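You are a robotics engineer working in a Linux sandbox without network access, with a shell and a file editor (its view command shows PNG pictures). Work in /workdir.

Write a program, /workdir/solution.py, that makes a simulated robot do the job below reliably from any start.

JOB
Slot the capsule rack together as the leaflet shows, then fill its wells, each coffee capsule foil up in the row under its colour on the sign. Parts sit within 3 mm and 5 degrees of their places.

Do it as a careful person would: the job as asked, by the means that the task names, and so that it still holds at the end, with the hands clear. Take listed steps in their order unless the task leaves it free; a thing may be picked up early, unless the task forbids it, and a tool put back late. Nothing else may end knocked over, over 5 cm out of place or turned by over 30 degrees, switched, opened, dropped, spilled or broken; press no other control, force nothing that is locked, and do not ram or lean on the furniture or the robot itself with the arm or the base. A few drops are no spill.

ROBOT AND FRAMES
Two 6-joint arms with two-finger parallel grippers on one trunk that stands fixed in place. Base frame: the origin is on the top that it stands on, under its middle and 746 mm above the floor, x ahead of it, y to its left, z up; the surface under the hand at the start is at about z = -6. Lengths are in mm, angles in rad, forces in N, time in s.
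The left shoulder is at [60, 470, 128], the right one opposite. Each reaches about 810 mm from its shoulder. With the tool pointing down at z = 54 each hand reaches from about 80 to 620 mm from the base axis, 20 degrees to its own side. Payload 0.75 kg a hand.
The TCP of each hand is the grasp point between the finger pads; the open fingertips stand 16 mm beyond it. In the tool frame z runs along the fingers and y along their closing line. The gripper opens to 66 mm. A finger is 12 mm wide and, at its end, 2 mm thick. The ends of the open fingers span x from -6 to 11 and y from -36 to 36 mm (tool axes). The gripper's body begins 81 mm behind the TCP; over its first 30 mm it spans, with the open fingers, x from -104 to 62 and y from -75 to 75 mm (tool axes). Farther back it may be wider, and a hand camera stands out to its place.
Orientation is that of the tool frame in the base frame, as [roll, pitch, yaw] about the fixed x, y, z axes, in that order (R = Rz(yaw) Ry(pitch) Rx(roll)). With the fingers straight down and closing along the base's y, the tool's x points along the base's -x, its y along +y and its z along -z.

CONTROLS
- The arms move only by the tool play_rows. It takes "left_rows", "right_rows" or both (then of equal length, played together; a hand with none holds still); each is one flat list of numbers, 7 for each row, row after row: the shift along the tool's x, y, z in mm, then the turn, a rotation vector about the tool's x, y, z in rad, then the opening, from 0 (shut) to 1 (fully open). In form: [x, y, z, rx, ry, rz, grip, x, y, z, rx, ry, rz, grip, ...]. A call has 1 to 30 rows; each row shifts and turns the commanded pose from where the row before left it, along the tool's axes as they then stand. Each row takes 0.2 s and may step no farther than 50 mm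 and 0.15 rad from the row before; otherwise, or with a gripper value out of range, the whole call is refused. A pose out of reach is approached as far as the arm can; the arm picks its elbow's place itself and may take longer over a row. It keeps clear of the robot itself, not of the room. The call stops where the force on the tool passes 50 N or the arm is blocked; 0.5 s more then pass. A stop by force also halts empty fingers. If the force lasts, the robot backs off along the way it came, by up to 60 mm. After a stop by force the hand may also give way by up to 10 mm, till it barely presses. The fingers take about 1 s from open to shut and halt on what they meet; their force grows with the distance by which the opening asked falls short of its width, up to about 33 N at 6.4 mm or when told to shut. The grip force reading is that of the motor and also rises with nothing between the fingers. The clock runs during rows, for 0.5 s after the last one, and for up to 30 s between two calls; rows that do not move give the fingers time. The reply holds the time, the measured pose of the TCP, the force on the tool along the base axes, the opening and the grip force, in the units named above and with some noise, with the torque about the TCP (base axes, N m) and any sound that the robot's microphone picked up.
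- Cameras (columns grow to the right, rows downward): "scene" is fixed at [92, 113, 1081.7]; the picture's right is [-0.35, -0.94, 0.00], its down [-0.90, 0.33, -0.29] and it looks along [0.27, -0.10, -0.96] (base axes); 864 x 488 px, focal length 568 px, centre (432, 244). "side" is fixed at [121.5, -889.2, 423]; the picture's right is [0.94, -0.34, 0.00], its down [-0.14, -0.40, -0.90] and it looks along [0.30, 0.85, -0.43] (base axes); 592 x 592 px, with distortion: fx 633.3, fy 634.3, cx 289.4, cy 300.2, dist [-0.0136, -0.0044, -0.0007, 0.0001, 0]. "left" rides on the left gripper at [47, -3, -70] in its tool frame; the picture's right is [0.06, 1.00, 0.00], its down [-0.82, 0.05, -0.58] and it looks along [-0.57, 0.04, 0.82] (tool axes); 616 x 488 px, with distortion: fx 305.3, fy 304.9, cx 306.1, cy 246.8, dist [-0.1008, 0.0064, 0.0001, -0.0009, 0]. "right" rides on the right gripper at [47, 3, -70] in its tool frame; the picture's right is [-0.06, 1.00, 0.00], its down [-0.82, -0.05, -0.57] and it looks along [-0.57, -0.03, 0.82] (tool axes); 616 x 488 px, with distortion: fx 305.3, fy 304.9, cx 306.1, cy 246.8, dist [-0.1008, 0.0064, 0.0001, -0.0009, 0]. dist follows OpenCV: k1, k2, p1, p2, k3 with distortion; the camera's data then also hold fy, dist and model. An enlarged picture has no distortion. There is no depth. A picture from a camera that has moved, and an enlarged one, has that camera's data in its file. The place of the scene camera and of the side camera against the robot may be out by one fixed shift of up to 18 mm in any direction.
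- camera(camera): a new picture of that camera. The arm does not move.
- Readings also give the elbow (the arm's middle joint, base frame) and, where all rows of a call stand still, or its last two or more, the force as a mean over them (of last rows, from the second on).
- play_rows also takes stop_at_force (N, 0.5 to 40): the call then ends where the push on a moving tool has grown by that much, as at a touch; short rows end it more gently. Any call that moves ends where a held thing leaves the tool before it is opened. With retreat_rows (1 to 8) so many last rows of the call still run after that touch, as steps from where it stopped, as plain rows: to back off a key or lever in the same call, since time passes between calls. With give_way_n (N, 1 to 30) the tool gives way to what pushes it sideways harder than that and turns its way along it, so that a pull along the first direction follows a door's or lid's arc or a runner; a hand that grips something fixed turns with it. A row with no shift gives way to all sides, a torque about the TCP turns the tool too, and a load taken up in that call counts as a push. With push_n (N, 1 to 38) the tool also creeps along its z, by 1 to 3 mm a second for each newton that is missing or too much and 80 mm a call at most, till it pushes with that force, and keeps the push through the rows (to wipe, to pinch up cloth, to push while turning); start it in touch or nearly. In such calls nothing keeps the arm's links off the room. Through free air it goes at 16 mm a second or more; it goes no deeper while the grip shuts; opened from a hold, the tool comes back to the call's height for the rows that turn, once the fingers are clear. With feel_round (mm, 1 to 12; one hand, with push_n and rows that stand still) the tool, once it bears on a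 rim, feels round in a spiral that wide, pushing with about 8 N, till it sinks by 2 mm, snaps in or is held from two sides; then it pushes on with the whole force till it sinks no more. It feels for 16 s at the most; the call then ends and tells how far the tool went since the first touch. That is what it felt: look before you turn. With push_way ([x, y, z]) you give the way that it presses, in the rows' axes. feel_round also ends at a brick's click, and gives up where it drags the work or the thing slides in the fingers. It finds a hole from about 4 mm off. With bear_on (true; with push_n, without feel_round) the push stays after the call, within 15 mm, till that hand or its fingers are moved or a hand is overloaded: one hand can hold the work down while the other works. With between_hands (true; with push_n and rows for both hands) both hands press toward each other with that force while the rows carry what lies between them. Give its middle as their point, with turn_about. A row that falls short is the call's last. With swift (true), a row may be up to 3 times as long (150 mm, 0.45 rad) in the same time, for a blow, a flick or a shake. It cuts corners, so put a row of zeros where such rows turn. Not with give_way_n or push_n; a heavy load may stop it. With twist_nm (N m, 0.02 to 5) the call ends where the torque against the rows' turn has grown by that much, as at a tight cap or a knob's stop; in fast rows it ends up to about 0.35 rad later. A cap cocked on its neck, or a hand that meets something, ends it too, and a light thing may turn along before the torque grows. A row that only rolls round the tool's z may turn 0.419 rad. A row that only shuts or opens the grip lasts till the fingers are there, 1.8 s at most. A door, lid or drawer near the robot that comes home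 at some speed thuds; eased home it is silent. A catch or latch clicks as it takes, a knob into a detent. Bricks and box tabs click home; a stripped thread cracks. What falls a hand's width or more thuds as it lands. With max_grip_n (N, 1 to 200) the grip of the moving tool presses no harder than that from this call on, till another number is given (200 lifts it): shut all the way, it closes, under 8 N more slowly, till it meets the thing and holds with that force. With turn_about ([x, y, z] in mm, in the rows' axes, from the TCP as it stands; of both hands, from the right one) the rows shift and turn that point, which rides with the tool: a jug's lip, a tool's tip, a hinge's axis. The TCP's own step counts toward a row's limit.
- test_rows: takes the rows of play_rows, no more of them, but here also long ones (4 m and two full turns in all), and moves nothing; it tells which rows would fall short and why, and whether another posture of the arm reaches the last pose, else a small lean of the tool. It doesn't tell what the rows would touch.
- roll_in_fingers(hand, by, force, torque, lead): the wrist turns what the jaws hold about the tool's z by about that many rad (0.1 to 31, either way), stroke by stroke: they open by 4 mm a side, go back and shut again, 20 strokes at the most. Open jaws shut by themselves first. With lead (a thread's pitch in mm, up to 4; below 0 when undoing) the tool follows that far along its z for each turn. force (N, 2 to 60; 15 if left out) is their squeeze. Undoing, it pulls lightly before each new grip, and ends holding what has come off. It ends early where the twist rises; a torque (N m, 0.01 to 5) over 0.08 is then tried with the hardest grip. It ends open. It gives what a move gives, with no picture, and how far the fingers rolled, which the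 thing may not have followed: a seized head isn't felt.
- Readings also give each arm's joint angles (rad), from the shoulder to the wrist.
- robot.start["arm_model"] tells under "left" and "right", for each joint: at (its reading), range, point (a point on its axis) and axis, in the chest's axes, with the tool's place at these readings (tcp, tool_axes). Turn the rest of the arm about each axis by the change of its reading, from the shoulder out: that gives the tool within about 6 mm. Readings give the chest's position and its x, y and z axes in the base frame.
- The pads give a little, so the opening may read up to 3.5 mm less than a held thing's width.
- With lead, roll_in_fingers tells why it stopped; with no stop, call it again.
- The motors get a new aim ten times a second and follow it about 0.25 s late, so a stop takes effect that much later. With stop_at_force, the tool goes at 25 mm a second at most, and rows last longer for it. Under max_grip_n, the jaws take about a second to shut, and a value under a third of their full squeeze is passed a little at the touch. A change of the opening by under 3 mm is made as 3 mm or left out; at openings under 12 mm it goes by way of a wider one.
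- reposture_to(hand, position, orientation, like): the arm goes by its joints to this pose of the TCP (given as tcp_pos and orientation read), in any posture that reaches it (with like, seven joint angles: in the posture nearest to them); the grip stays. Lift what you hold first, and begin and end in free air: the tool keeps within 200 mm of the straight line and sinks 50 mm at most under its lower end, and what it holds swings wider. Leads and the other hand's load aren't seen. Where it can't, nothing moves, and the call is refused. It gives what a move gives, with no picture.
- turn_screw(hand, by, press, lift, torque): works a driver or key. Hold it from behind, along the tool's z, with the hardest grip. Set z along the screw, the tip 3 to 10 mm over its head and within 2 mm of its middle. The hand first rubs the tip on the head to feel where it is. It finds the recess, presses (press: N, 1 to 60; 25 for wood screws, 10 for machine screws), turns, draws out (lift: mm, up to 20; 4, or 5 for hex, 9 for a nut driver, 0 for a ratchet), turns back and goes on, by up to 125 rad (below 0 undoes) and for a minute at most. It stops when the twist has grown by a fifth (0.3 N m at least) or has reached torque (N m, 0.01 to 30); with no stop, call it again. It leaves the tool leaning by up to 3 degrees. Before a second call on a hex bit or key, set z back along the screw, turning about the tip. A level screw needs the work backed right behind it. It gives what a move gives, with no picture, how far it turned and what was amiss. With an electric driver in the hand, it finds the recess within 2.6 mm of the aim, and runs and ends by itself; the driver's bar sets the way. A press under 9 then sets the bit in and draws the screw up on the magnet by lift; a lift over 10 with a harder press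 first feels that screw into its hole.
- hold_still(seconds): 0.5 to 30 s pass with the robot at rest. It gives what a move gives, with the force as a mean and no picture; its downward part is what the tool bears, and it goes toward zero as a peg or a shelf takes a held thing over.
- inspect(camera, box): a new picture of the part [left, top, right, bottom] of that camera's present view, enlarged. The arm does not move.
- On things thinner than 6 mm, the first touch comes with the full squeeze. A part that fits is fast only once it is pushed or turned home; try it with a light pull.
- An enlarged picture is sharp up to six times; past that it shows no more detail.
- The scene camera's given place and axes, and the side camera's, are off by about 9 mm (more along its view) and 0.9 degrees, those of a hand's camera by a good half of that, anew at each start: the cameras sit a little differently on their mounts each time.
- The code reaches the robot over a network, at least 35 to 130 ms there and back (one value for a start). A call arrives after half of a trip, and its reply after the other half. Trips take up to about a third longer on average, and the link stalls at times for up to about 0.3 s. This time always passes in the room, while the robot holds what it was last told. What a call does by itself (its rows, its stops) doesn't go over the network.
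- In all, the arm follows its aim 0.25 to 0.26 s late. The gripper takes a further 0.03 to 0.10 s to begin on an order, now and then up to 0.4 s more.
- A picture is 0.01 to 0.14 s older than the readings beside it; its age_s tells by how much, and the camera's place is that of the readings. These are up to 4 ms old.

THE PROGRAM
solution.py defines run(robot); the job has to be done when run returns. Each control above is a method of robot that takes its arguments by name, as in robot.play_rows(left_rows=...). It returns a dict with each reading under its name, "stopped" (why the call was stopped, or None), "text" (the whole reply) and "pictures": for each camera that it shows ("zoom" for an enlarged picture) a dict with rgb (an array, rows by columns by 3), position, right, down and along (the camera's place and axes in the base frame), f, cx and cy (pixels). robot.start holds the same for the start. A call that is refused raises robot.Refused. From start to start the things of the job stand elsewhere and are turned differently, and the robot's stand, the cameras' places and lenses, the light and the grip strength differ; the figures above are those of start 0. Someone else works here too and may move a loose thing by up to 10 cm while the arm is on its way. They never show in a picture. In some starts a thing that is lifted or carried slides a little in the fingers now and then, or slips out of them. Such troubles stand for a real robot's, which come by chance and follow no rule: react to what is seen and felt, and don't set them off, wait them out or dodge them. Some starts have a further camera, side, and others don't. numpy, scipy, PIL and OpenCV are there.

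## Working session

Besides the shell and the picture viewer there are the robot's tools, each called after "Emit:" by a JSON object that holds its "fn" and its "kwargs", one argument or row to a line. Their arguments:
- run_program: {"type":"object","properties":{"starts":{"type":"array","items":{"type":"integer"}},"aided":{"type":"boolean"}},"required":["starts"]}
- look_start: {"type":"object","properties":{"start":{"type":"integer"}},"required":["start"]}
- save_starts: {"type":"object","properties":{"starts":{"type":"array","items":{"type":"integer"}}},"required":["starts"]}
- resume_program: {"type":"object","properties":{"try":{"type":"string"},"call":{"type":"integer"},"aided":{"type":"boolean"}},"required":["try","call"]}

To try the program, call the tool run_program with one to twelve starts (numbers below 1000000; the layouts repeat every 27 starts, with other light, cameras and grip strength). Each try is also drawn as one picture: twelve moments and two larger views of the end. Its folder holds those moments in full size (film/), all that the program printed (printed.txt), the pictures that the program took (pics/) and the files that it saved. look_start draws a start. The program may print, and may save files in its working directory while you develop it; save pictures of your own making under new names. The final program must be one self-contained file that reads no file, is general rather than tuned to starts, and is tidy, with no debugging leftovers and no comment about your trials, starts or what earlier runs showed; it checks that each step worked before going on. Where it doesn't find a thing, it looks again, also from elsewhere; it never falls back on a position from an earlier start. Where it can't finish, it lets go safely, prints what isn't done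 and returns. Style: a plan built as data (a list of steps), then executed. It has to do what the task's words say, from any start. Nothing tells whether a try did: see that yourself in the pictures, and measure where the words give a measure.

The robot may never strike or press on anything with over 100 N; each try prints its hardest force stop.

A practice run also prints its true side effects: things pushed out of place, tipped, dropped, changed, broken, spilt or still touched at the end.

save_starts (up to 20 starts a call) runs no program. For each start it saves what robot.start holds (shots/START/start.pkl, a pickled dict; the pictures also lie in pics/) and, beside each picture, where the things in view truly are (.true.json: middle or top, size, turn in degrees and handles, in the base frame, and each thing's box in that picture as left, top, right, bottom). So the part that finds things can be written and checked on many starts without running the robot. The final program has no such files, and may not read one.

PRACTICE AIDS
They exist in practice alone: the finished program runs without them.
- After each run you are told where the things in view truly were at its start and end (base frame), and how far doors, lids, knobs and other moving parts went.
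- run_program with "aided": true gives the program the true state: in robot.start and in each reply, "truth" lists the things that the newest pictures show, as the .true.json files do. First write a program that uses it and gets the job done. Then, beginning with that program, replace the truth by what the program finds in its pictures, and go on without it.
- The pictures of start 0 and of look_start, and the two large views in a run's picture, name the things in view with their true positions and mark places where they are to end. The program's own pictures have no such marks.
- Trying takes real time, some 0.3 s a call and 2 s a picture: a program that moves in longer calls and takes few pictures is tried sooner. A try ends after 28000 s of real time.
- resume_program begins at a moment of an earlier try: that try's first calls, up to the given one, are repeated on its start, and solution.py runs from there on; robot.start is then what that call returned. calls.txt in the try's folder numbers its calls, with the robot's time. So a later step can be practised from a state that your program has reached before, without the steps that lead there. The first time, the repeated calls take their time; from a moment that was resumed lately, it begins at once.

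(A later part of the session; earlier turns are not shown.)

View /workdir/runs/010_start3/film.png

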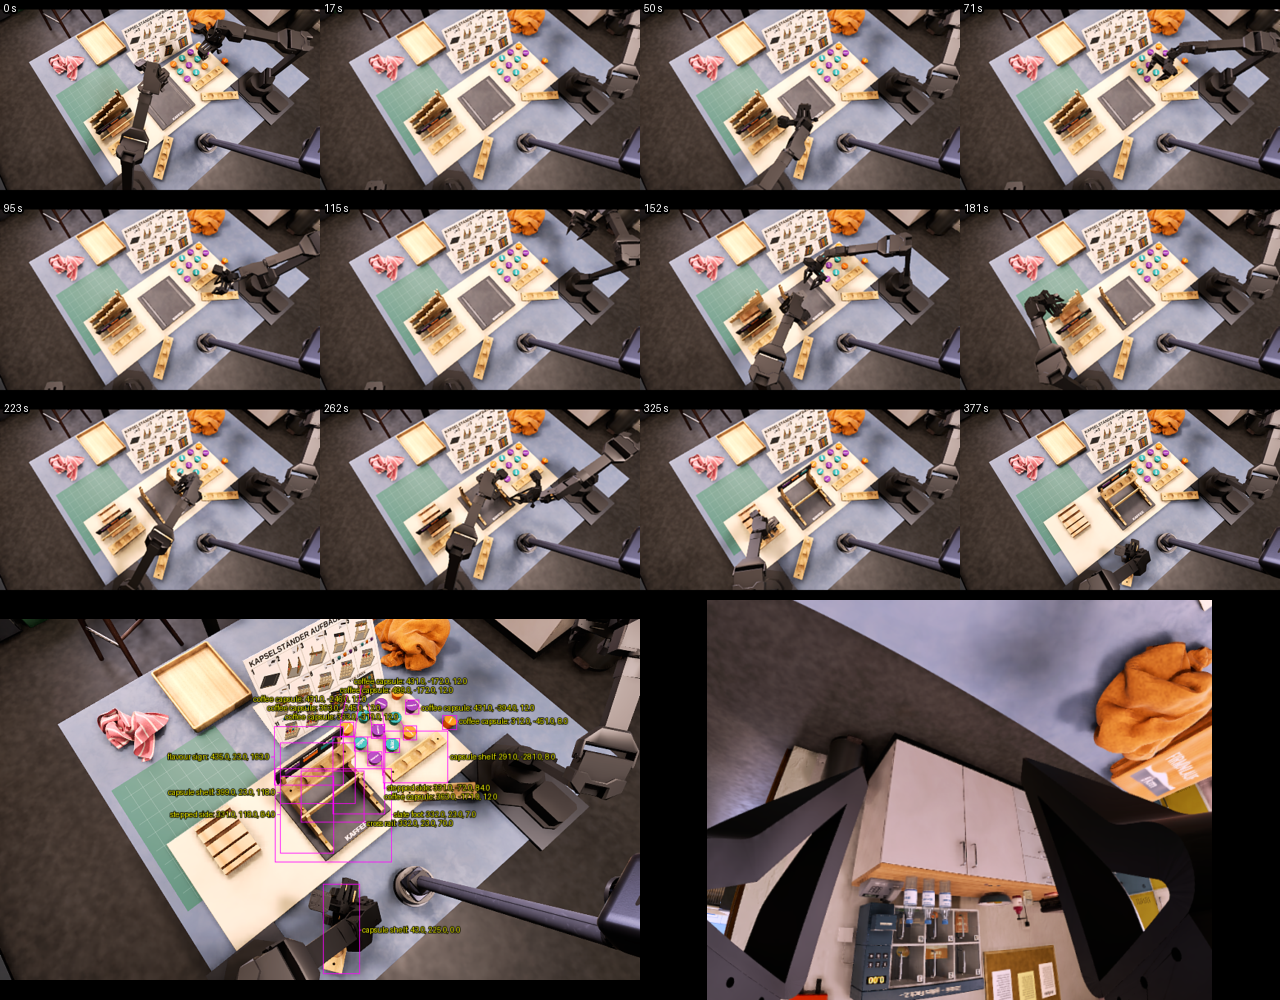

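```bash
cd /workdir && wc -l p/*.py && cat p/a_geometry.py p/b_shapes.py
```

```text
  132 p/a_geometry.py
  168 p/b_shapes.py
  125 p/c_belief.py
  233 p/d_vision.py
  194 p/e_arm.py
  212 p/f_world.py
  278 p/g_planner.py
  271 p/h_skills.py
   33 p/i_plan.py
   56 p/z_dbg.py
 1702 total
"""Slots the capsule rack together and fills its wells.

Edge models of the parts are fitted to the pictures. One Kalman filter holds the poses of all
parts together with the errors of the cameras and of the joint readings, so that a part in the
hand can be steered against its seat. Lengths are in mm, angles in rad, poses are 4 x 4 matrices.
"""
import functools
import itertools

import cv2
import numpy as np
from scipy.linalg import block_diag
from scipy.spatial import cKDTree
from scipy.spatial.transform import Rotation

# ---------------------------------------------------------------------------------- geometry

X, Y, Z = 0, 1, 2
I4 = np.eye(4)
norm = np.linalg.norm


def turn(axis, angle):
    """Rotation about a coordinate axis; an array of angles gives an array of poses."""
    T = np.tile(I4, np.shape(angle) + (1, 1))
    i, j = (axis + 1) % 3, (axis + 2) % 3
    T[..., i, i] = T[..., j, j] = np.cos(angle)
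    T[..., j, i] = np.sin(angle)
    T[..., i, j] = -T[..., j, i]
    return T


def shift(x=0.0, y=0.0, z=0.0):
    p = np.stack(np.broadcast_arrays(x, y, z), -1)
    T = np.tile(I4, p.shape[:-1] + (1, 1))
    T[..., :3, 3] = p
    return T


def inv(T):
    return np.linalg.inv(T)


def apply(T, points):
    moved = np.asarray(points, float) @ np.swapaxes(T[..., :3, :3], -1, -2)
    return moved + (T[..., None, :3, 3] if np.ndim(points) > 1 else T[..., :3, 3])


def exp6(v):
    """Pose from a shift and a rotation vector."""
    v = np.asarray(v, float)
    T = shift(v[..., 0], v[..., 1], v[..., 2])
    T[..., :3, :3] = Rotation.from_rotvec(v[..., 3:]).as_matrix()
    return T


def log6(T):
    return np.concatenate([T[..., :3, 3], Rotation.from_matrix(T[..., :3, :3]).as_rotvec()], -1)


def adjoint(T):
    """Maps a small motion given in the frame T to the frame that T is given in."""
    R, (x, y, z) = T[:3, :3], T[:3, 3]
    A = np.zeros((6, 6))
    A[:3, :3] = A[3:, 3:] = R
    A[:3, 3:] = np.array([[0, -z, y], [z, 0, -x], [-y, x, 0]]) @ R
    return A


def spread(shifts, turns):
    """Covariance of a pose from its standard deviations."""
    return np.diag(np.r_[np.ones(3) * shifts, np.ones(3) * turns] ** 2)


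def unit(v):
    return v / (norm(v, axis=-1, keepdims=True) + 1e-12)


def yaw_of(T):
    return np.arctan2(T[1, 0], T[0, 0])


# -------------------------------------------------------------------------------- kinematics

SHOULDER = {"left": shift(60, 470, 128), "right": shift(60, -470, 128)}
HAND_CAMERA = {"left": exp6([48.24, -2.71, -70.75, -0.49, -0.4615, 1.4595]),
               "right": exp6([46.98, 3.28, -69.61, -0.4691, -0.4983, 1.5748])}
LINK, ELBOW_SET, HAND = 300.0, 60.0, 199.8
# The joint ranges that are used: short of the stops, of a straight elbow and of a straight wrist.
Q_LOW = np.array([-2.2, -1.7, 0.42, -2.2, 0.22, -2.98])
Q_HIGH = np.array([2.2, 1.19, 3.0, 2.2, 2.1, 2.98])
DOWN = turn(Y, np.pi)


def link_frames(hand, q):
    """The frames after each of the six joints, and last that of the tool."""
    steps = (I4, I4, shift(ELBOW_SET, 0, LINK), shift(z=LINK), I4, I4)
    T, frames = SHOULDER[hand], []
    for j, axis in enumerate((Z, Y, Y, Z, Y, Z)):
        T = T @ steps[j] @ turn(axis, q[..., j])
        frames.append(T)
    return frames + [T @ shift(z=HAND)]


def forward(hand, q):
    return link_frames(hand, q)[-1]


def jacobian(hand, q):
    """Motion of the tool, in its own frame, for each joint."""
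    *frames, tool = link_frames(hand, q)
    local = inv(tool) @ np.array(frames)
    axes = local[range(6), :3, (Z, Y, Y, Z, Y, Z)]
    return np.vstack([np.cross(local[:, :3, 3], axes).T, axes.T])


def inverse(hand, T):
    """Joint angles for tool poses; a pose out of reach gives a straight elbow."""
    w = T[..., :3, 3] - HAND * T[..., :3, 2] - SHOULDER[hand][:3, 3]
    upper, lean = np.hypot(ELBOW_SET, LINK), np.arctan2(ELBOW_SET, LINK)
    bend = np.arccos(np.clip(((w * w).sum(-1) - upper ** 2 - LINK ** 2) / (2 * upper * LINK), -1, 1))
    base = np.arctan2(w[..., 1], w[..., 0])
    shoulder = (np.arctan2(np.hypot(w[..., 0], w[..., 1]), w[..., 2]) - lean
                - np.arctan2(LINK * np.sin(bend), upper + LINK * np.cos(bend)))
    M = turn(Y, -shoulder - bend - lean) @ turn(Z, -base) @ T
    return np.stack([base, shoulder, bend + lean, np.arctan2(M[..., 1, 2], M[..., 0, 2]),
                     np.arccos(np.clip(M[..., 2, 2], -1, 1)), np.arctan2(M[..., 2, 1], -M[..., 2, 0])], -1)


def leeway(q):
    """How far the joints are inside their ranges; below zero the posture is not used."""
    return np.minimum(q - Q_LOW, Q_HIGH - q).min(-1)
# ------------------------------------------------------------------------------------ shapes

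class Shape:
    """A solid made of boxes (low corner, high corner), and the edges that show in pictures."""

    def __init__(self, boxes, edges=()):
        self.boxes = np.sort(np.array(boxes, float), axis=1)
        self.edges = np.array(edges, float).reshape(-1, 2, 3)
        self.bounds = np.array([self.boxes[:, 0].min(0), self.boxes[:, 1].max(0)])
        self.corners = np.array(list(itertools.product(*self.bounds.T)))

    def edges_from(self, eye):
        return self.edges

    @functools.cache
    def points(self, step):
        grids = [[np.linspace(a, b, 2 + int((b - a) / step)) for a, b in box.T] for box in self.boxes]
        return np.array([p for grid in grids for p in itertools.product(*grid)])

    def excess(self, points):
        return np.maximum(self.boxes[:, 0] - points[:, None], points[:, None] - self.boxes[:, 1])

    def distance(self, points):
        """Signed distance of points from the solid."""
        out = self.excess(points)
        return (norm(np.maximum(out, 0), axis=2) + np.minimum(out.max(2), 0)).min(1)

    def crossing(self, eye, rays, grow):
        return slab_crossing(self.boxes, eye, rays, grow)

    def hides(self, eye, points, grow):
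        """Which points the solid, grown by so much, hides from the eye."""
        rays = points - eye + 1e-9
        enter, leave = slab_crossing(self.bounds[None], eye, rays, grow)
        hidden = (enter < leave)[:, 0]
        if hidden.any():
            enter, leave = self.crossing(eye, rays[hidden], grow)
            hidden[hidden] = (enter < leave).any(1)
        return hidden


class CapsuleShape(Shape):
    """A cone with a rim; its boxes stand for the cylinders inside them."""

    def excess(self, points):
        radial = np.hypot(points[:, :1], points[:, 1:2]) - self.boxes[:, 1, 0]
        return np.stack([radial, super().excess(points)[..., Z]], -1)

    def crossing(self, eye, rays, grow):
        enter, leave = super().crossing(eye, rays, grow)
        a = (rays[:, :2] ** 2).sum(1, keepdims=True)
        middle = -rays[:, :2] @ eye[:2, None] / a
        half = np.sqrt(np.maximum(middle ** 2 - (eye[:2] @ eye[:2] - (self.boxes[:, 1, 0] + grow) ** 2) / a, 0))
        return np.maximum(enter, middle - half), np.minimum(leave, middle + half)

    def edges_from(self, eye):
        """The rim, and the outline of the cone as the eye sees it."""
        base, neck = 16.3, 19.0
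        graze = (base + (neck - base) * (eye[Z] + 12) / 23) / (np.hypot(eye[X], eye[Y]) + 1e-9)
        if abs(graze) > 0.95:
            return self.edges
        angles = np.arctan2(eye[Y], eye[X]) + np.arccos(graze) * np.linspace(-1, 1, 13)
        arc, top = apply(turn(Z, angles), [base, 0, -11.8]), apply(turn(Z, angles), [neck, 0, 11])
        return np.array([*self.edges, *zip(arc, arc[1:]), (arc[0], top[0]), (arc[-1], top[-1])])


def slab_crossing(boxes, eye, rays, grow):
    """Where rays enter and leave boxes, as shares of their lengths."""
    enter, leave = 0.0, 1.0
    for k in (X, Y, Z):
        a = (boxes[:, 0, k] - grow - eye[k]) / rays[:, k, None]
        b = (boxes[:, 1, k] + grow - eye[k]) / rays[:, k, None]
        enter, leave = np.maximum(enter, np.minimum(a, b)), np.minimum(leave, np.maximum(a, b))
    return enter, leave


def loop(points):
    return list(zip(points, np.roll(points, -1, axis=0)))


def rectangle(x0, x1, y0, y1, z):
    return loop(np.array([[x0, y0, z], [x1, y0, z], [x1, y1, z], [x0, y1, z]], float))


def circle(x, z, radius, n):
    corner = radius * (1 + np.pi ** 2 / (3 * n * n))
    return loop(apply(turn(Z, np.arange(n) * 2 * np.pi / n), [corner, 0, z]) + [x, 0, 0])


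def board(cuts, heights, straight, half, boxes=(), edges=()):
    """An upright board: one long edge is straight, the other has these heights between the cuts."""
    spans = list(zip(cuts, cuts[1:], heights))
    outline = [(cuts[0], straight)] + [(x, z) for a, b, z in spans for x in (a, b)] + [(cuts[-1], straight)]
    near, far = (np.array([[x, y, z] for x, z in outline], float) for y in (-half, half))
    return Shape([[(a, -half, straight), (b, half, z)] for a, b, z in spans] + list(boxes),
                 loop(near) + loop(far) + list(zip(near, far)) + list(edges))


def foot_shape():
    rim, end, a, b = 124.5, 114.4, SPAN - 6.5, SPAN + 6.5
    boxes = [[(-rim, -rim, -7), (rim, rim, -3)], [(-a, -rim, -7), (a, rim, 6.5)]]
    edges = rectangle(-rim, rim, -rim, rim, 6.5)
    for s in (-1, 1):
        boxes += [[(s * b, -rim, -7), (s * rim, rim, 6.5)], [(-rim, s * end, -7), (rim, s * rim, 6.5)]]
        edges += rectangle(s * a, s * b, -end, end, 7) + rectangle(s * a, s * b, -end, end, -2.8)
    return Shape(boxes, edges + rectangle(-rim, rim, -rim, rim, -6.7))


# Each part has its origin in its middle. The rack's front, with the lettering, is the foot's -y.
SPAN = 95.0
PINS, TREADS = (-88, -36, 16, 68), (-47, -23, 1, 25)
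RAIL_SLOT, SIGN_SLOT = 1.0, 104.0
WELLS, WELL_DEPTH = (-60, 0, 60), 12.0
NOTCHED = (-112.8, -SPAN - 6.6, -SPAN + 6.6, SPAN - 6.6, SPAN + 6.6, 112.8)
PATCHES = np.array([[(x - 24.2, -3, -5), (x + 24.2, -3, -5), (x + 24.2, -3, 9.5), (x - 24.2, -3, 9.5)]
                    for x in WELLS])

FOOT = foot_shape()
SIDE = board((-113.8, -62, -10, RAIL_SLOT - 3.6, RAIL_SLOT + 3.6, 42, 94, SIGN_SLOT - 3.6, SIGN_SLOT + 3.6, 113.8),
             (-47, -23, 1, -15, 1, 25, 80, 56, 80), -79.7, 5.8,
             boxes=[[(x - 3, -3, z), (x + 3, 3, z + 12)] for x, z in zip(PINS, TREADS)])
RAIL = board(NOTCHED, (-14.8, 0, -14.8, 0, -14.8), 14.8, 2.8)
SIGN = board(NOTCHED, (-30.8, -23, -30.8, -23, -30.8), 30.8, 2.8, edges=[e for p in PATCHES for e in loop(p)])
SHELF = board((-112.7, 112.7), (7.7,), -7.7, 24.7,
              edges=[e for x in WELLS for e in circle(x, 8, 18.75, 24)]
              + [e for x in (-SPAN, SPAN) for e in circle(x, 8, 3.7, 10)])
CAPSULE = CapsuleShape([[(-r, -r, a), (r, r, b)] for r, a, b in ((21.3, 11, 12), (17.4, 0, 11), (16, -12, 0))],
                       circle(0, 12, 21.5, 32))
HOLDER = Shape([[(-60, -85, 0), (60, 88, 19.7)]], rectangle(-60, 60, -85, 88, 19.7))
MAT_THICKNESS = 8.0
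MAT = Shape([[(-185, -437, -MAT_THICKNESS), (185, 437, 0)]], rectangle(-184.6, 184.6, -437, 437, 0))
# The table under the mat, and the room to keep out of behind it, where the leaflet leans back.
TABLE = Shape([[(-900, -1200, -100), (900, 1200, -MAT_THICKNESS)]])
BACKDROP = Shape([[(200 + 0.3 * z, -900, z), (900, 100, z + 40)] for z in range(0, 320, 40)])
# The upright parts as they stand in their holder.
RACKED = {"rail": (RAIL, shift(0, -66, 23)), "sign": (SIGN, shift(0, -24, 39)),
          "side 1": (SIDE, shift(0, 20, 88)), "side 2": (SIDE, shift(0, 66, 88))}
KIT = Shape([apply(T, box) for shape, T in RACKED.values() for box in shape.boxes] + list(HOLDER.boxes),
            np.vstack([apply(T, shape.edges) for shape, T in RACKED.values()]))

# A finger by sections: z, its two ends in x, and its inner and outer face counted from the opening.
FINGER = np.array([[17, -3, 8, 0, 2], [0, -9, 14, 1, 10], [-20, -17, 21, 3, 20],
                   [-45, -26, 30, 5, 27], [-72, -22, 26, 5, 27]], float)
HAND_BODY = Shape([[(-20, -75, -96), (22, 75, -70)], [(46, -10, -94), (64, 10, -74)],
                   [(-40, -30, -135), (40, 30, -85)], [(-116, -24, -137), (-40, 24, -93)]])
UPPER_ARM = Shape([[(-35, -40, 0), (35, 40, LINK)], [(0, -45, LINK - 45), (100, 45, LINK + 40)]])
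FOREARM = Shape([[(-26, -26, 0), (26, 26, LINK - 90)], [(-36, -42, LINK - 90), (36, 42, LINK + 30)]])
WRIST = Shape([[(-34, -34, 0), (34, 34, 70)]])
STAND = Shape([[(-5, s * 405, -10), (125, s * 535, 175)] for s in (-1, 1)]
              + [[(-150, s * 370, -10), (160, s * 570, 22)] for s in (-1, 1)]
              + [[(-52, -52, -10), (52, 52, 60)], [(-25, -25, 0), (25, 25, 1000)]])


def finger_section(z):
    return [np.interp(-z, -FINGER[:, 0], column) for column in FINGER[:, 1:].T]


@functools.cache
def fingers(width):
    """The fingers at an opening: as a solid, and as points on their faces."""
    levels = (17, 13, 9, 5, 0, -6, -13, -21, -32, -45, -58, -72)
    boxes, points = [], []
    for s in (-1, 1):
        for lower, z in zip(levels[:1] + levels, levels):
            x0, x1, inner, outer = finger_section(z)
            boxes.append([(x0, s * (width / 2 + inner - 1), z), (x1, s * (width / 2 + outer), lower)])
            points += [(x, s * (width / 2 + y), z) for x in np.linspace(x0, x1, 4) for y in (inner, outer)]
    return Shape(boxes), np.array(points)
```

```bash
cd /workdir && cat p/c_belief.py p/d_vision.py
```

```text
# ------------------------------------------------------------------------------------ belief

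class Node:
    """A frame whose pose T on its parent (None: the robot's base) is estimated."""

    def __init__(self, name, parent, T, shape=None):
        self.name, self.parent, self.T, self.shape = name, parent, T, shape
        self.block = None
        self.colour = None

    def pose(self):
        return self.T if self.parent is None else self.parent.pose() @ self.T

    def sensitivity(self):
        return np.eye(6)

    def correct(self, step):
        self.T = self.T @ exp6(step)

    def way_back(self):
        """A function that gives the step back to the present estimate."""
        return lambda T=self.T: log6(inv(self.T) @ T)


class Joints(Node):
    """The tool's pose as the joints give it; what is estimated is the offset of each reading."""

    def __init__(self, hand, base):
        super().__init__(hand, base, I4)
        self.reading, self.offset = np.zeros(6), np.zeros(6)

    def read(self, reading):
        self.reading = reading
        self.T = forward(self.name, reading + self.offset)

    def sensitivity(self):
        return jacobian(self.name, self.reading + self.offset)

    def correct(self, step):
        self.offset = self.offset + step
        self.read(self.reading)

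    def way_back(self):
        return lambda offset=self.offset: offset - self.offset


class Belief:
    """An extended Kalman filter over a tree of frames."""
    NOISE = spread(0.1, 0.001)

    def __init__(self):
        self.nodes, self.P = [], np.zeros((0, 0))
        self.pending = None

    def add(self, node, covariance):
        """Enters a node, or forgets all that was known of it."""
        if node.block is None:
            node.block = slice(len(self.P), len(self.P) + 6)
            self.nodes.append(node)
            self.P = block_diag(self.P, covariance)
        self.P[node.block] = self.P[:, node.block] = 0
        self.loosen(node, covariance)
        return node

    def loosen(self, node, covariance):
        self.P[node.block, node.block] += covariance

    def fade(self, node, kept, covariance):
        """Lets a small error drift toward a new one of this covariance."""
        node.T = exp6(kept * log6(node.T))
        if self.pending is not None:
            self.pending[node.block] *= kept
        self.P[node.block] *= kept
        self.P[:, node.block] *= kept
        self.loosen(node, (1 - kept ** 2) * covariance)

    def chain(self, node):
        T, J = I4, np.zeros((6, len(self.P)))
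        while node is not None:
            J[:, node.block] = adjoint(inv(T)) @ node.sensitivity()
            T, node = node.T @ T, node.parent
        return T, J

    def relative(self, frame, node):
        """The pose of a node in another's frame, and its derivative by the state."""
        (A, Ja), (B, Jb) = self.chain(frame), self.chain(node)
        T = inv(A) @ B
        return T, Jb - adjoint(inv(T)) @ Ja

    def expect(self, frame, node):
        T, J = self.relative(frame, node)
        return T, J @ self.P @ J.T + self.NOISE

    def attach(self, node, parent):
        """From now on the node moves with this parent."""
        node.T, J = self.relative(parent, node)
        node.parent = parent
        self.P[node.block] = J @ self.P
        self.P[:, node.block] = self.P @ J.T

    def update(self, frame, node, T, information, pull=np.zeros(6)):
        """Takes in a measurement, given by the curvature and the slope of its likelihood at T."""
        expected, J = self.relative(frame, node)
        cross = self.P @ J.T
        gain = cross @ np.linalg.inv(np.eye(6) + information @ (J @ cross + self.NOISE))
        self.P -= gain @ information @ cross.T
        self.P = (self.P + self.P.T) / 2
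        if self.pending is None:
            self.correct(gain @ (information @ log6(inv(expected) @ T) + pull))
        else:
            self.pending += gain @ (information @ (log6(inv(expected) @ T) - J @ self.pending) + pull)

    def correct(self, step):
        self.pending = None
        for node in self.nodes:
            node.correct(step[node.block])

    def bookmark(self):
        """A function that goes back to the present belief. The corrections then pend, so that
        the filter stays linearised about the better estimate that it has come to meanwhile."""
        P, ways = self.P.copy(), [node.way_back() for node in self.nodes]

        def rewind():
            self.P, self.pending = P, np.concatenate([way() for way in ways])
        return rewind
# ------------------------------------------------------------------------------------ vision

HUES = {"purple": 275, "orange": 28, "teal": 175}


def edge_maps(image):
    """How much each pixel looks like an edge, for eight directions of the edge's normal."""
    gx, gy = cv2.Sobel(image, -1, 1, 0, scale=1 / 8), cv2.Sobel(image, -1, 0, 1, scale=1 / 8)
    total = np.ones((1, 3), np.float32)
    a, b = cv2.transform(gx * gx - gy * gy, total), cv2.transform(2 * gx * gy, total)
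    power = cv2.magnitude(a, b) + 1e-6
    slope = np.sqrt(power)
    strength = 255 * power / (cv2.dilate(power, np.ones((5, 5))) + 36) * slope / (slope + 8)
    a, b, maps = a / power, b / power, []
    for angle in np.arange(8) * np.pi / 4:
        match = np.maximum(cv2.addWeighted(a, np.cos(angle), b, np.sin(angle), 0), 0)
        maps.append((strength * match * match * match).astype(np.uint8))
    return maps


def widened(maps, size):
    maps = np.stack([cv2.blur(cv2.dilate(m, np.ones((size, size))), (size, size)) for m in maps])
    maps[:, [0, -1]] = maps[:, :, [0, -1]] = 0
    return maps


def direction_index(normals):
    return np.round(np.arctan2(normals[:, 1], normals[:, 0]) * 8 / np.pi).astype(int) % 8


def sample_edges(edges, counts):
    """Points spread over the edges, with the direction and the number of the edge of each."""
    counts = np.diff(np.round(np.cumsum(counts)), prepend=0).astype(int)
    which = np.repeat(np.arange(len(edges)), counts)
    share = (np.arange(len(which)) - (np.cumsum(counts) - counts)[which] + 0.5) / counts[which]
    along = edges[which, 1] - edges[which, 0]
    return edges[which, 0] + along * share[:, None], unit(along), which


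def in_sight(eye, points, solids):
    """Which points no solid, given with its pose, hides from the eye."""
    clear = np.ones(len(points), bool)
    for T, shape in solids:
        back = inv(T)
        clear &= ~shape.hides(apply(back, eye), apply(back, points), 0.4)
    return clear


class Fit:
    """A shape's pose in a camera's frame, how well it is held, and the share of edges that match."""

    def __init__(self, T, information=None, pull=None, score=0.0, count=0):
        self.T, self.information, self.pull, self.score, self.count = T, information, pull, score, count


class Picture:
    """An undistorted picture; all poses and points are in its camera's frame."""
    FEWEST_POINTS = 14

    def __init__(self, camera, data):
        self.camera, self.f = camera, data["f"]
        self.centre = np.array([data["cx"], data["cy"]])
        self.image = cv2.GaussianBlur(np.asarray(data["rgb"], np.float32), (0, 0), 0.7)
        self.size = np.array(self.image.shape[1::-1])
        self.maps = {}

    def pixels(self, points):
        return points[..., :2] / np.maximum(points[..., 2:], 20) * self.f + self.centre

    def frames(self, points):
        u = self.pixels(points)
        return (points[..., Z] > 25) & ((u > 4) & (u < self.size - 4)).all(-1)

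    def colours(self, pixels):
        return cv2.remap(self.image, (pixels - 0.5).astype(np.float32), None, cv2.INTER_LINEAR,
                         borderMode=cv2.BORDER_REPLICATE)

    def flavour(self, points):
        """The name of the colour at these points, or None if it is none of the three."""
        hsv = cv2.cvtColor(self.colours(self.pixels(points)[None]) / 255, cv2.COLOR_RGB2HSV)[0]
        for name, hue in HUES.items():
            if np.mean((abs((hsv[:, 0] - hue + 180) % 360 - 180) < 32) & (hsv[:, 1] > 0.25)) > 0.5:
                return name
        return None

    def edge_map(self, size):
        if not self.maps:
            self.maps[0] = edge_maps(cv2.GaussianBlur(self.image, (0, 0), 0.8))
        if size not in self.maps:
            self.maps[size] = widened(self.maps[0], size)
        return self.maps[size]

    def visible(self, shape, T, solids, step):
        """Points on the shape's edges that the picture shows, about so many pixels apart."""
        eye = inv(T)[:3, 3]
        edges = shape.edges_from(eye)
        ends = self.pixels(apply(T, edges))
        lengths = np.minimum(norm(ends[:, 1] - ends[:, 0], axis=1), 1200)
        points, along, which = sample_edges(edges, lengths / np.clip(lengths.sum() / 60, 1.5, step))
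        keep = self.frames(apply(T, points))
        keep[keep] = ~shape.hides(eye, points[keep], -0.08)
        if keep.any():
            keep[keep] = in_sight(np.zeros(3), apply(T, points[keep]), solids)
        return points[keep], along[keep], which[keep]

    def linearise(self, T, points, along):
        """Pixels and normals of edge points, and how the pixels move with the pose."""
        seen = apply(T, points)
        A = (T[:2, :3] - seen[:, :2, None] / seen[:, 2:, None] * T[2, :3]) * self.f / seen[:, 2:, None]
        normals = unit(np.einsum("nij,nj->ni", A, along))[:, ::-1] * [-1, 1]
        return self.pixels(seen), normals, np.concatenate([A, np.cross(points[:, None], A)], 2)

    def search(self, T, covariance, points, along):
        """Likely poses around T, by a random search on ever sharper edge maps."""
        random = np.random.default_rng(0)
        some = random.permutation(len(points))[:160]
        points = points[some]
        _, normals, J = self.linearise(T, points, along[some])
        root = np.linalg.cholesky(covariance)
        across = np.einsum("ni,nij->nj", normals, J) @ root
        metric = across.T @ across / len(points)
        doubt = np.sqrt(np.trace(metric))
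        if doubt < 1.2:
            return [T]
        count, blur = int(np.clip(100 * doubt, 400, 2000)), max(doubt / 4, 1.5)
        draws = np.vstack([np.zeros(6), 1.2 * random.normal(size=(count, 6))])
        index, homogeneous = direction_index(normals), np.c_[points, np.ones(len(points))].T.astype(np.float32)
        lens = np.array([[self.f, 0, self.centre[0], 0], [0, self.f, self.centre[1], 0], [0, 0, 1, 0]]) @ T
        while True:
            seen = ((lens @ exp6(draws @ root.T)).astype(np.float32).reshape(-1, 4) @ homogeneous)
            u, v = ((seen[k::3] / np.maximum(seen[2::3], 20)).astype(int).clip(0, self.size[k] - 1) for k in (0, 1))
            scores = self.edge_map(2 * int(blur) + 1)[index, v, u].mean(1) / 255 - 0.002 * (draws ** 2).sum(1)
            rest, best = draws[np.argsort(-scores)[:400]], []
            while len(rest) and len(best) < 20:
                best.append(rest[0])
                rest = rest[((rest - rest[0]) @ metric * (rest - rest[0])).sum(1) > 0.75 * blur ** 2]
            best = np.array(best)
            if blur <= 1.5:
                return list(T @ exp6(best[:2 if doubt < 5 else 4] @ root.T))
            scatter = np.linalg.cholesky(np.linalg.inv(metric / (0.45 * blur) ** 2 + 2 * np.eye(6)))
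            parents = best[(random.random(count) ** 2 * len(best)).astype(int)]
            draws = np.vstack([best, parents + random.normal(size=(count, 6)) @ scatter.T])
            blur = max(0.6 * blur, 1.5)

    def nearest_edges(self, pixels, normals, reach):
        """For each point: how far along its normal the picture has an edge, and how clear that is."""
        steps = np.arange(-int(2 * reach) - 4, int(2 * reach) + 5)
        line = pixels[:, None] + normals[:, None] * steps[:, None]
        profile = sum(self.colours(line + side * normals[:, None, ::-1] * [-1, 1]) for side in (-1.5, 0, 1.5)) / 3
        slope = norm(profile[:, 2:] - profile[:, :-2], axis=2) / 2
        a, b, c = slope[:, :-2], slope[:, 1:-1], slope[:, 2:]
        where = steps[2:-2] + np.clip(0.5 * (a - c) / np.minimum(a + c - 2 * b, -1e-6), -1, 1)
        clarity = ((b >= a) & (b > c)) * b * b / (b * b + 25)
        best = np.arange(len(b)), np.argmax(clarity * b ** 0.25 * np.exp(-0.5 * (where / reach) ** 2), 1)
        return where[best], clarity[best]

    def refine(self, shape, T, expected, covariance, solids):
        """Pulls the shape's edges onto those in the picture."""
        prior = np.linalg.inv(covariance)
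        for reaches in ((2.5, 2, 1.5), (1, 0.7, 0.7)):
            points, along, which = self.visible(shape, T, solids, 6)
            if len(points) < self.FEWEST_POINTS:
                return Fit(T)
            variance = None
            for reach in reaches:
                pixels, normals, J = self.linearise(T, points, along)
                J = np.einsum("ni,nij->nj", normals, J)
                if variance is None:
                    variance = edge_variance(pixels, normals, which, norm(J[:, :3], axis=1))
                gaps, clarity = self.nearest_edges(pixels, normals, reach)
                step, strayed = np.zeros(6), log6(inv(expected) @ T)
                for _ in range(3):
                    weighted = J.T * (clarity / variance / (1 + ((gaps - J @ step) / reach) ** 2) ** 2)
                    step = np.linalg.solve(weighted @ J + prior, weighted @ gaps - prior @ strayed)
                T, gaps = T @ exp6(step), gaps - J @ step
        score = np.mean(clarity * np.exp(-0.5 * (gaps / 0.8) ** 2))
        return Fit(T, weighted @ J, weighted @ gaps, score, len(points))

    def fit(self, shape, expected, covariance, solids=()):
        points, along, _ = self.visible(shape, expected, solids, 8)
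        if len(points) < self.FEWEST_POINTS:
            return Fit(expected)
        fits = [self.refine(shape, T, expected, covariance, solids)
                for T in self.search(expected, covariance, points, along)]
        return max(fits, key=lambda fit: fit.score)


def edge_variance(pixels, normals, which, scale):
    """The points of one edge share its error, and edges that nearly coincide can't be told apart."""
    i, j = cKDTree(pixels).query_pairs(5, output_type="ndarray").T
    twin = ((abs(which[i] - which[j]) > 1) & (abs((normals[i] * normals[j]).sum(1)) > 0.97)
            & (abs(((pixels[i] - pixels[j]) * normals[i]).sum(1)) < 3))
    shared = 0.12 ** 2 + (0.1 * scale) ** 2
    shared[np.r_[i[twin], j[twin]]] += 0.6 ** 2
    return 0.3 ** 2 + np.bincount(which)[which] * shared


class TopView:
    """A picture redrawn as a map of the table, for finding things anywhere on it."""
    CELL = 2.5
    XS, YS = np.arange(-100, 800, CELL), np.arange(-700, 700, CELL)

    def __init__(self, picture, height):
        camera = picture.camera.pose()
        self.eye, self.height = camera[:3, 3], height
        ground = np.stack(np.broadcast_arrays(self.XS, self.YS[:, None], height), -1)
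        self.image = picture.colours(picture.pixels(apply(inv(camera), ground)))
        self.maps = widened(edge_maps(self.image), 3)

    def scan(self, shape, rest, yaws, count):
        """The likeliest poses of a shape that lies on the table in the pose `rest`, at any yaw."""
        lengths = norm(shape.edges[:, 1] - shape.edges[:, 0], axis=1)
        points, along, _ = sample_edges(shape.edges, lengths / 3)
        top = ~shape.hides(apply(inv(rest), [0, 0, 1e6]), points + rest[2, :3], 0.3) & (abs(along @ rest[2, :3]) < 0.5)
        some = np.flatnonzero(top)[::1 + top.sum() // 90]
        xs, ys = self.XS[40:-40:2], self.YS[30:-30:2]
        best, best_yaw = np.zeros((2, len(ys), len(xs)))
        for yaw in yaws:
            T = turn(Z, yaw) @ rest
            total = np.zeros(best.shape, np.uint16)
            for p, k in zip(apply(T, points[some]), direction_index(along[some] @ T[:3, :3].T)):
                scale = (self.eye[Z] - self.height) / (self.eye[Z] - self.height - p[Z])
                columns, rows = (np.round((e + (grid + a - e) * scale - cells[0]) / self.CELL).astype(int)
                                 for e, grid, a, cells in zip(self.eye, (xs, ys), p, (self.XS, self.YS)))
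                total += self.maps[(k + 4) % 8].take(rows, 0, mode="clip").take(columns, 1, mode="clip")
            best_yaw[total > best] = yaw
            best = np.maximum(best, total)
        poses = []
        for _ in range(count):
            i, j = np.unravel_index(best.argmax(), best.shape)
            poses.append(shift(xs[j], ys[i], self.height) @ turn(Z, best_yaw[i, j]) @ rest)
            best[max(i - 4, 0):i + 5, max(j - 4, 0):j + 5] = 0
        return poses
```

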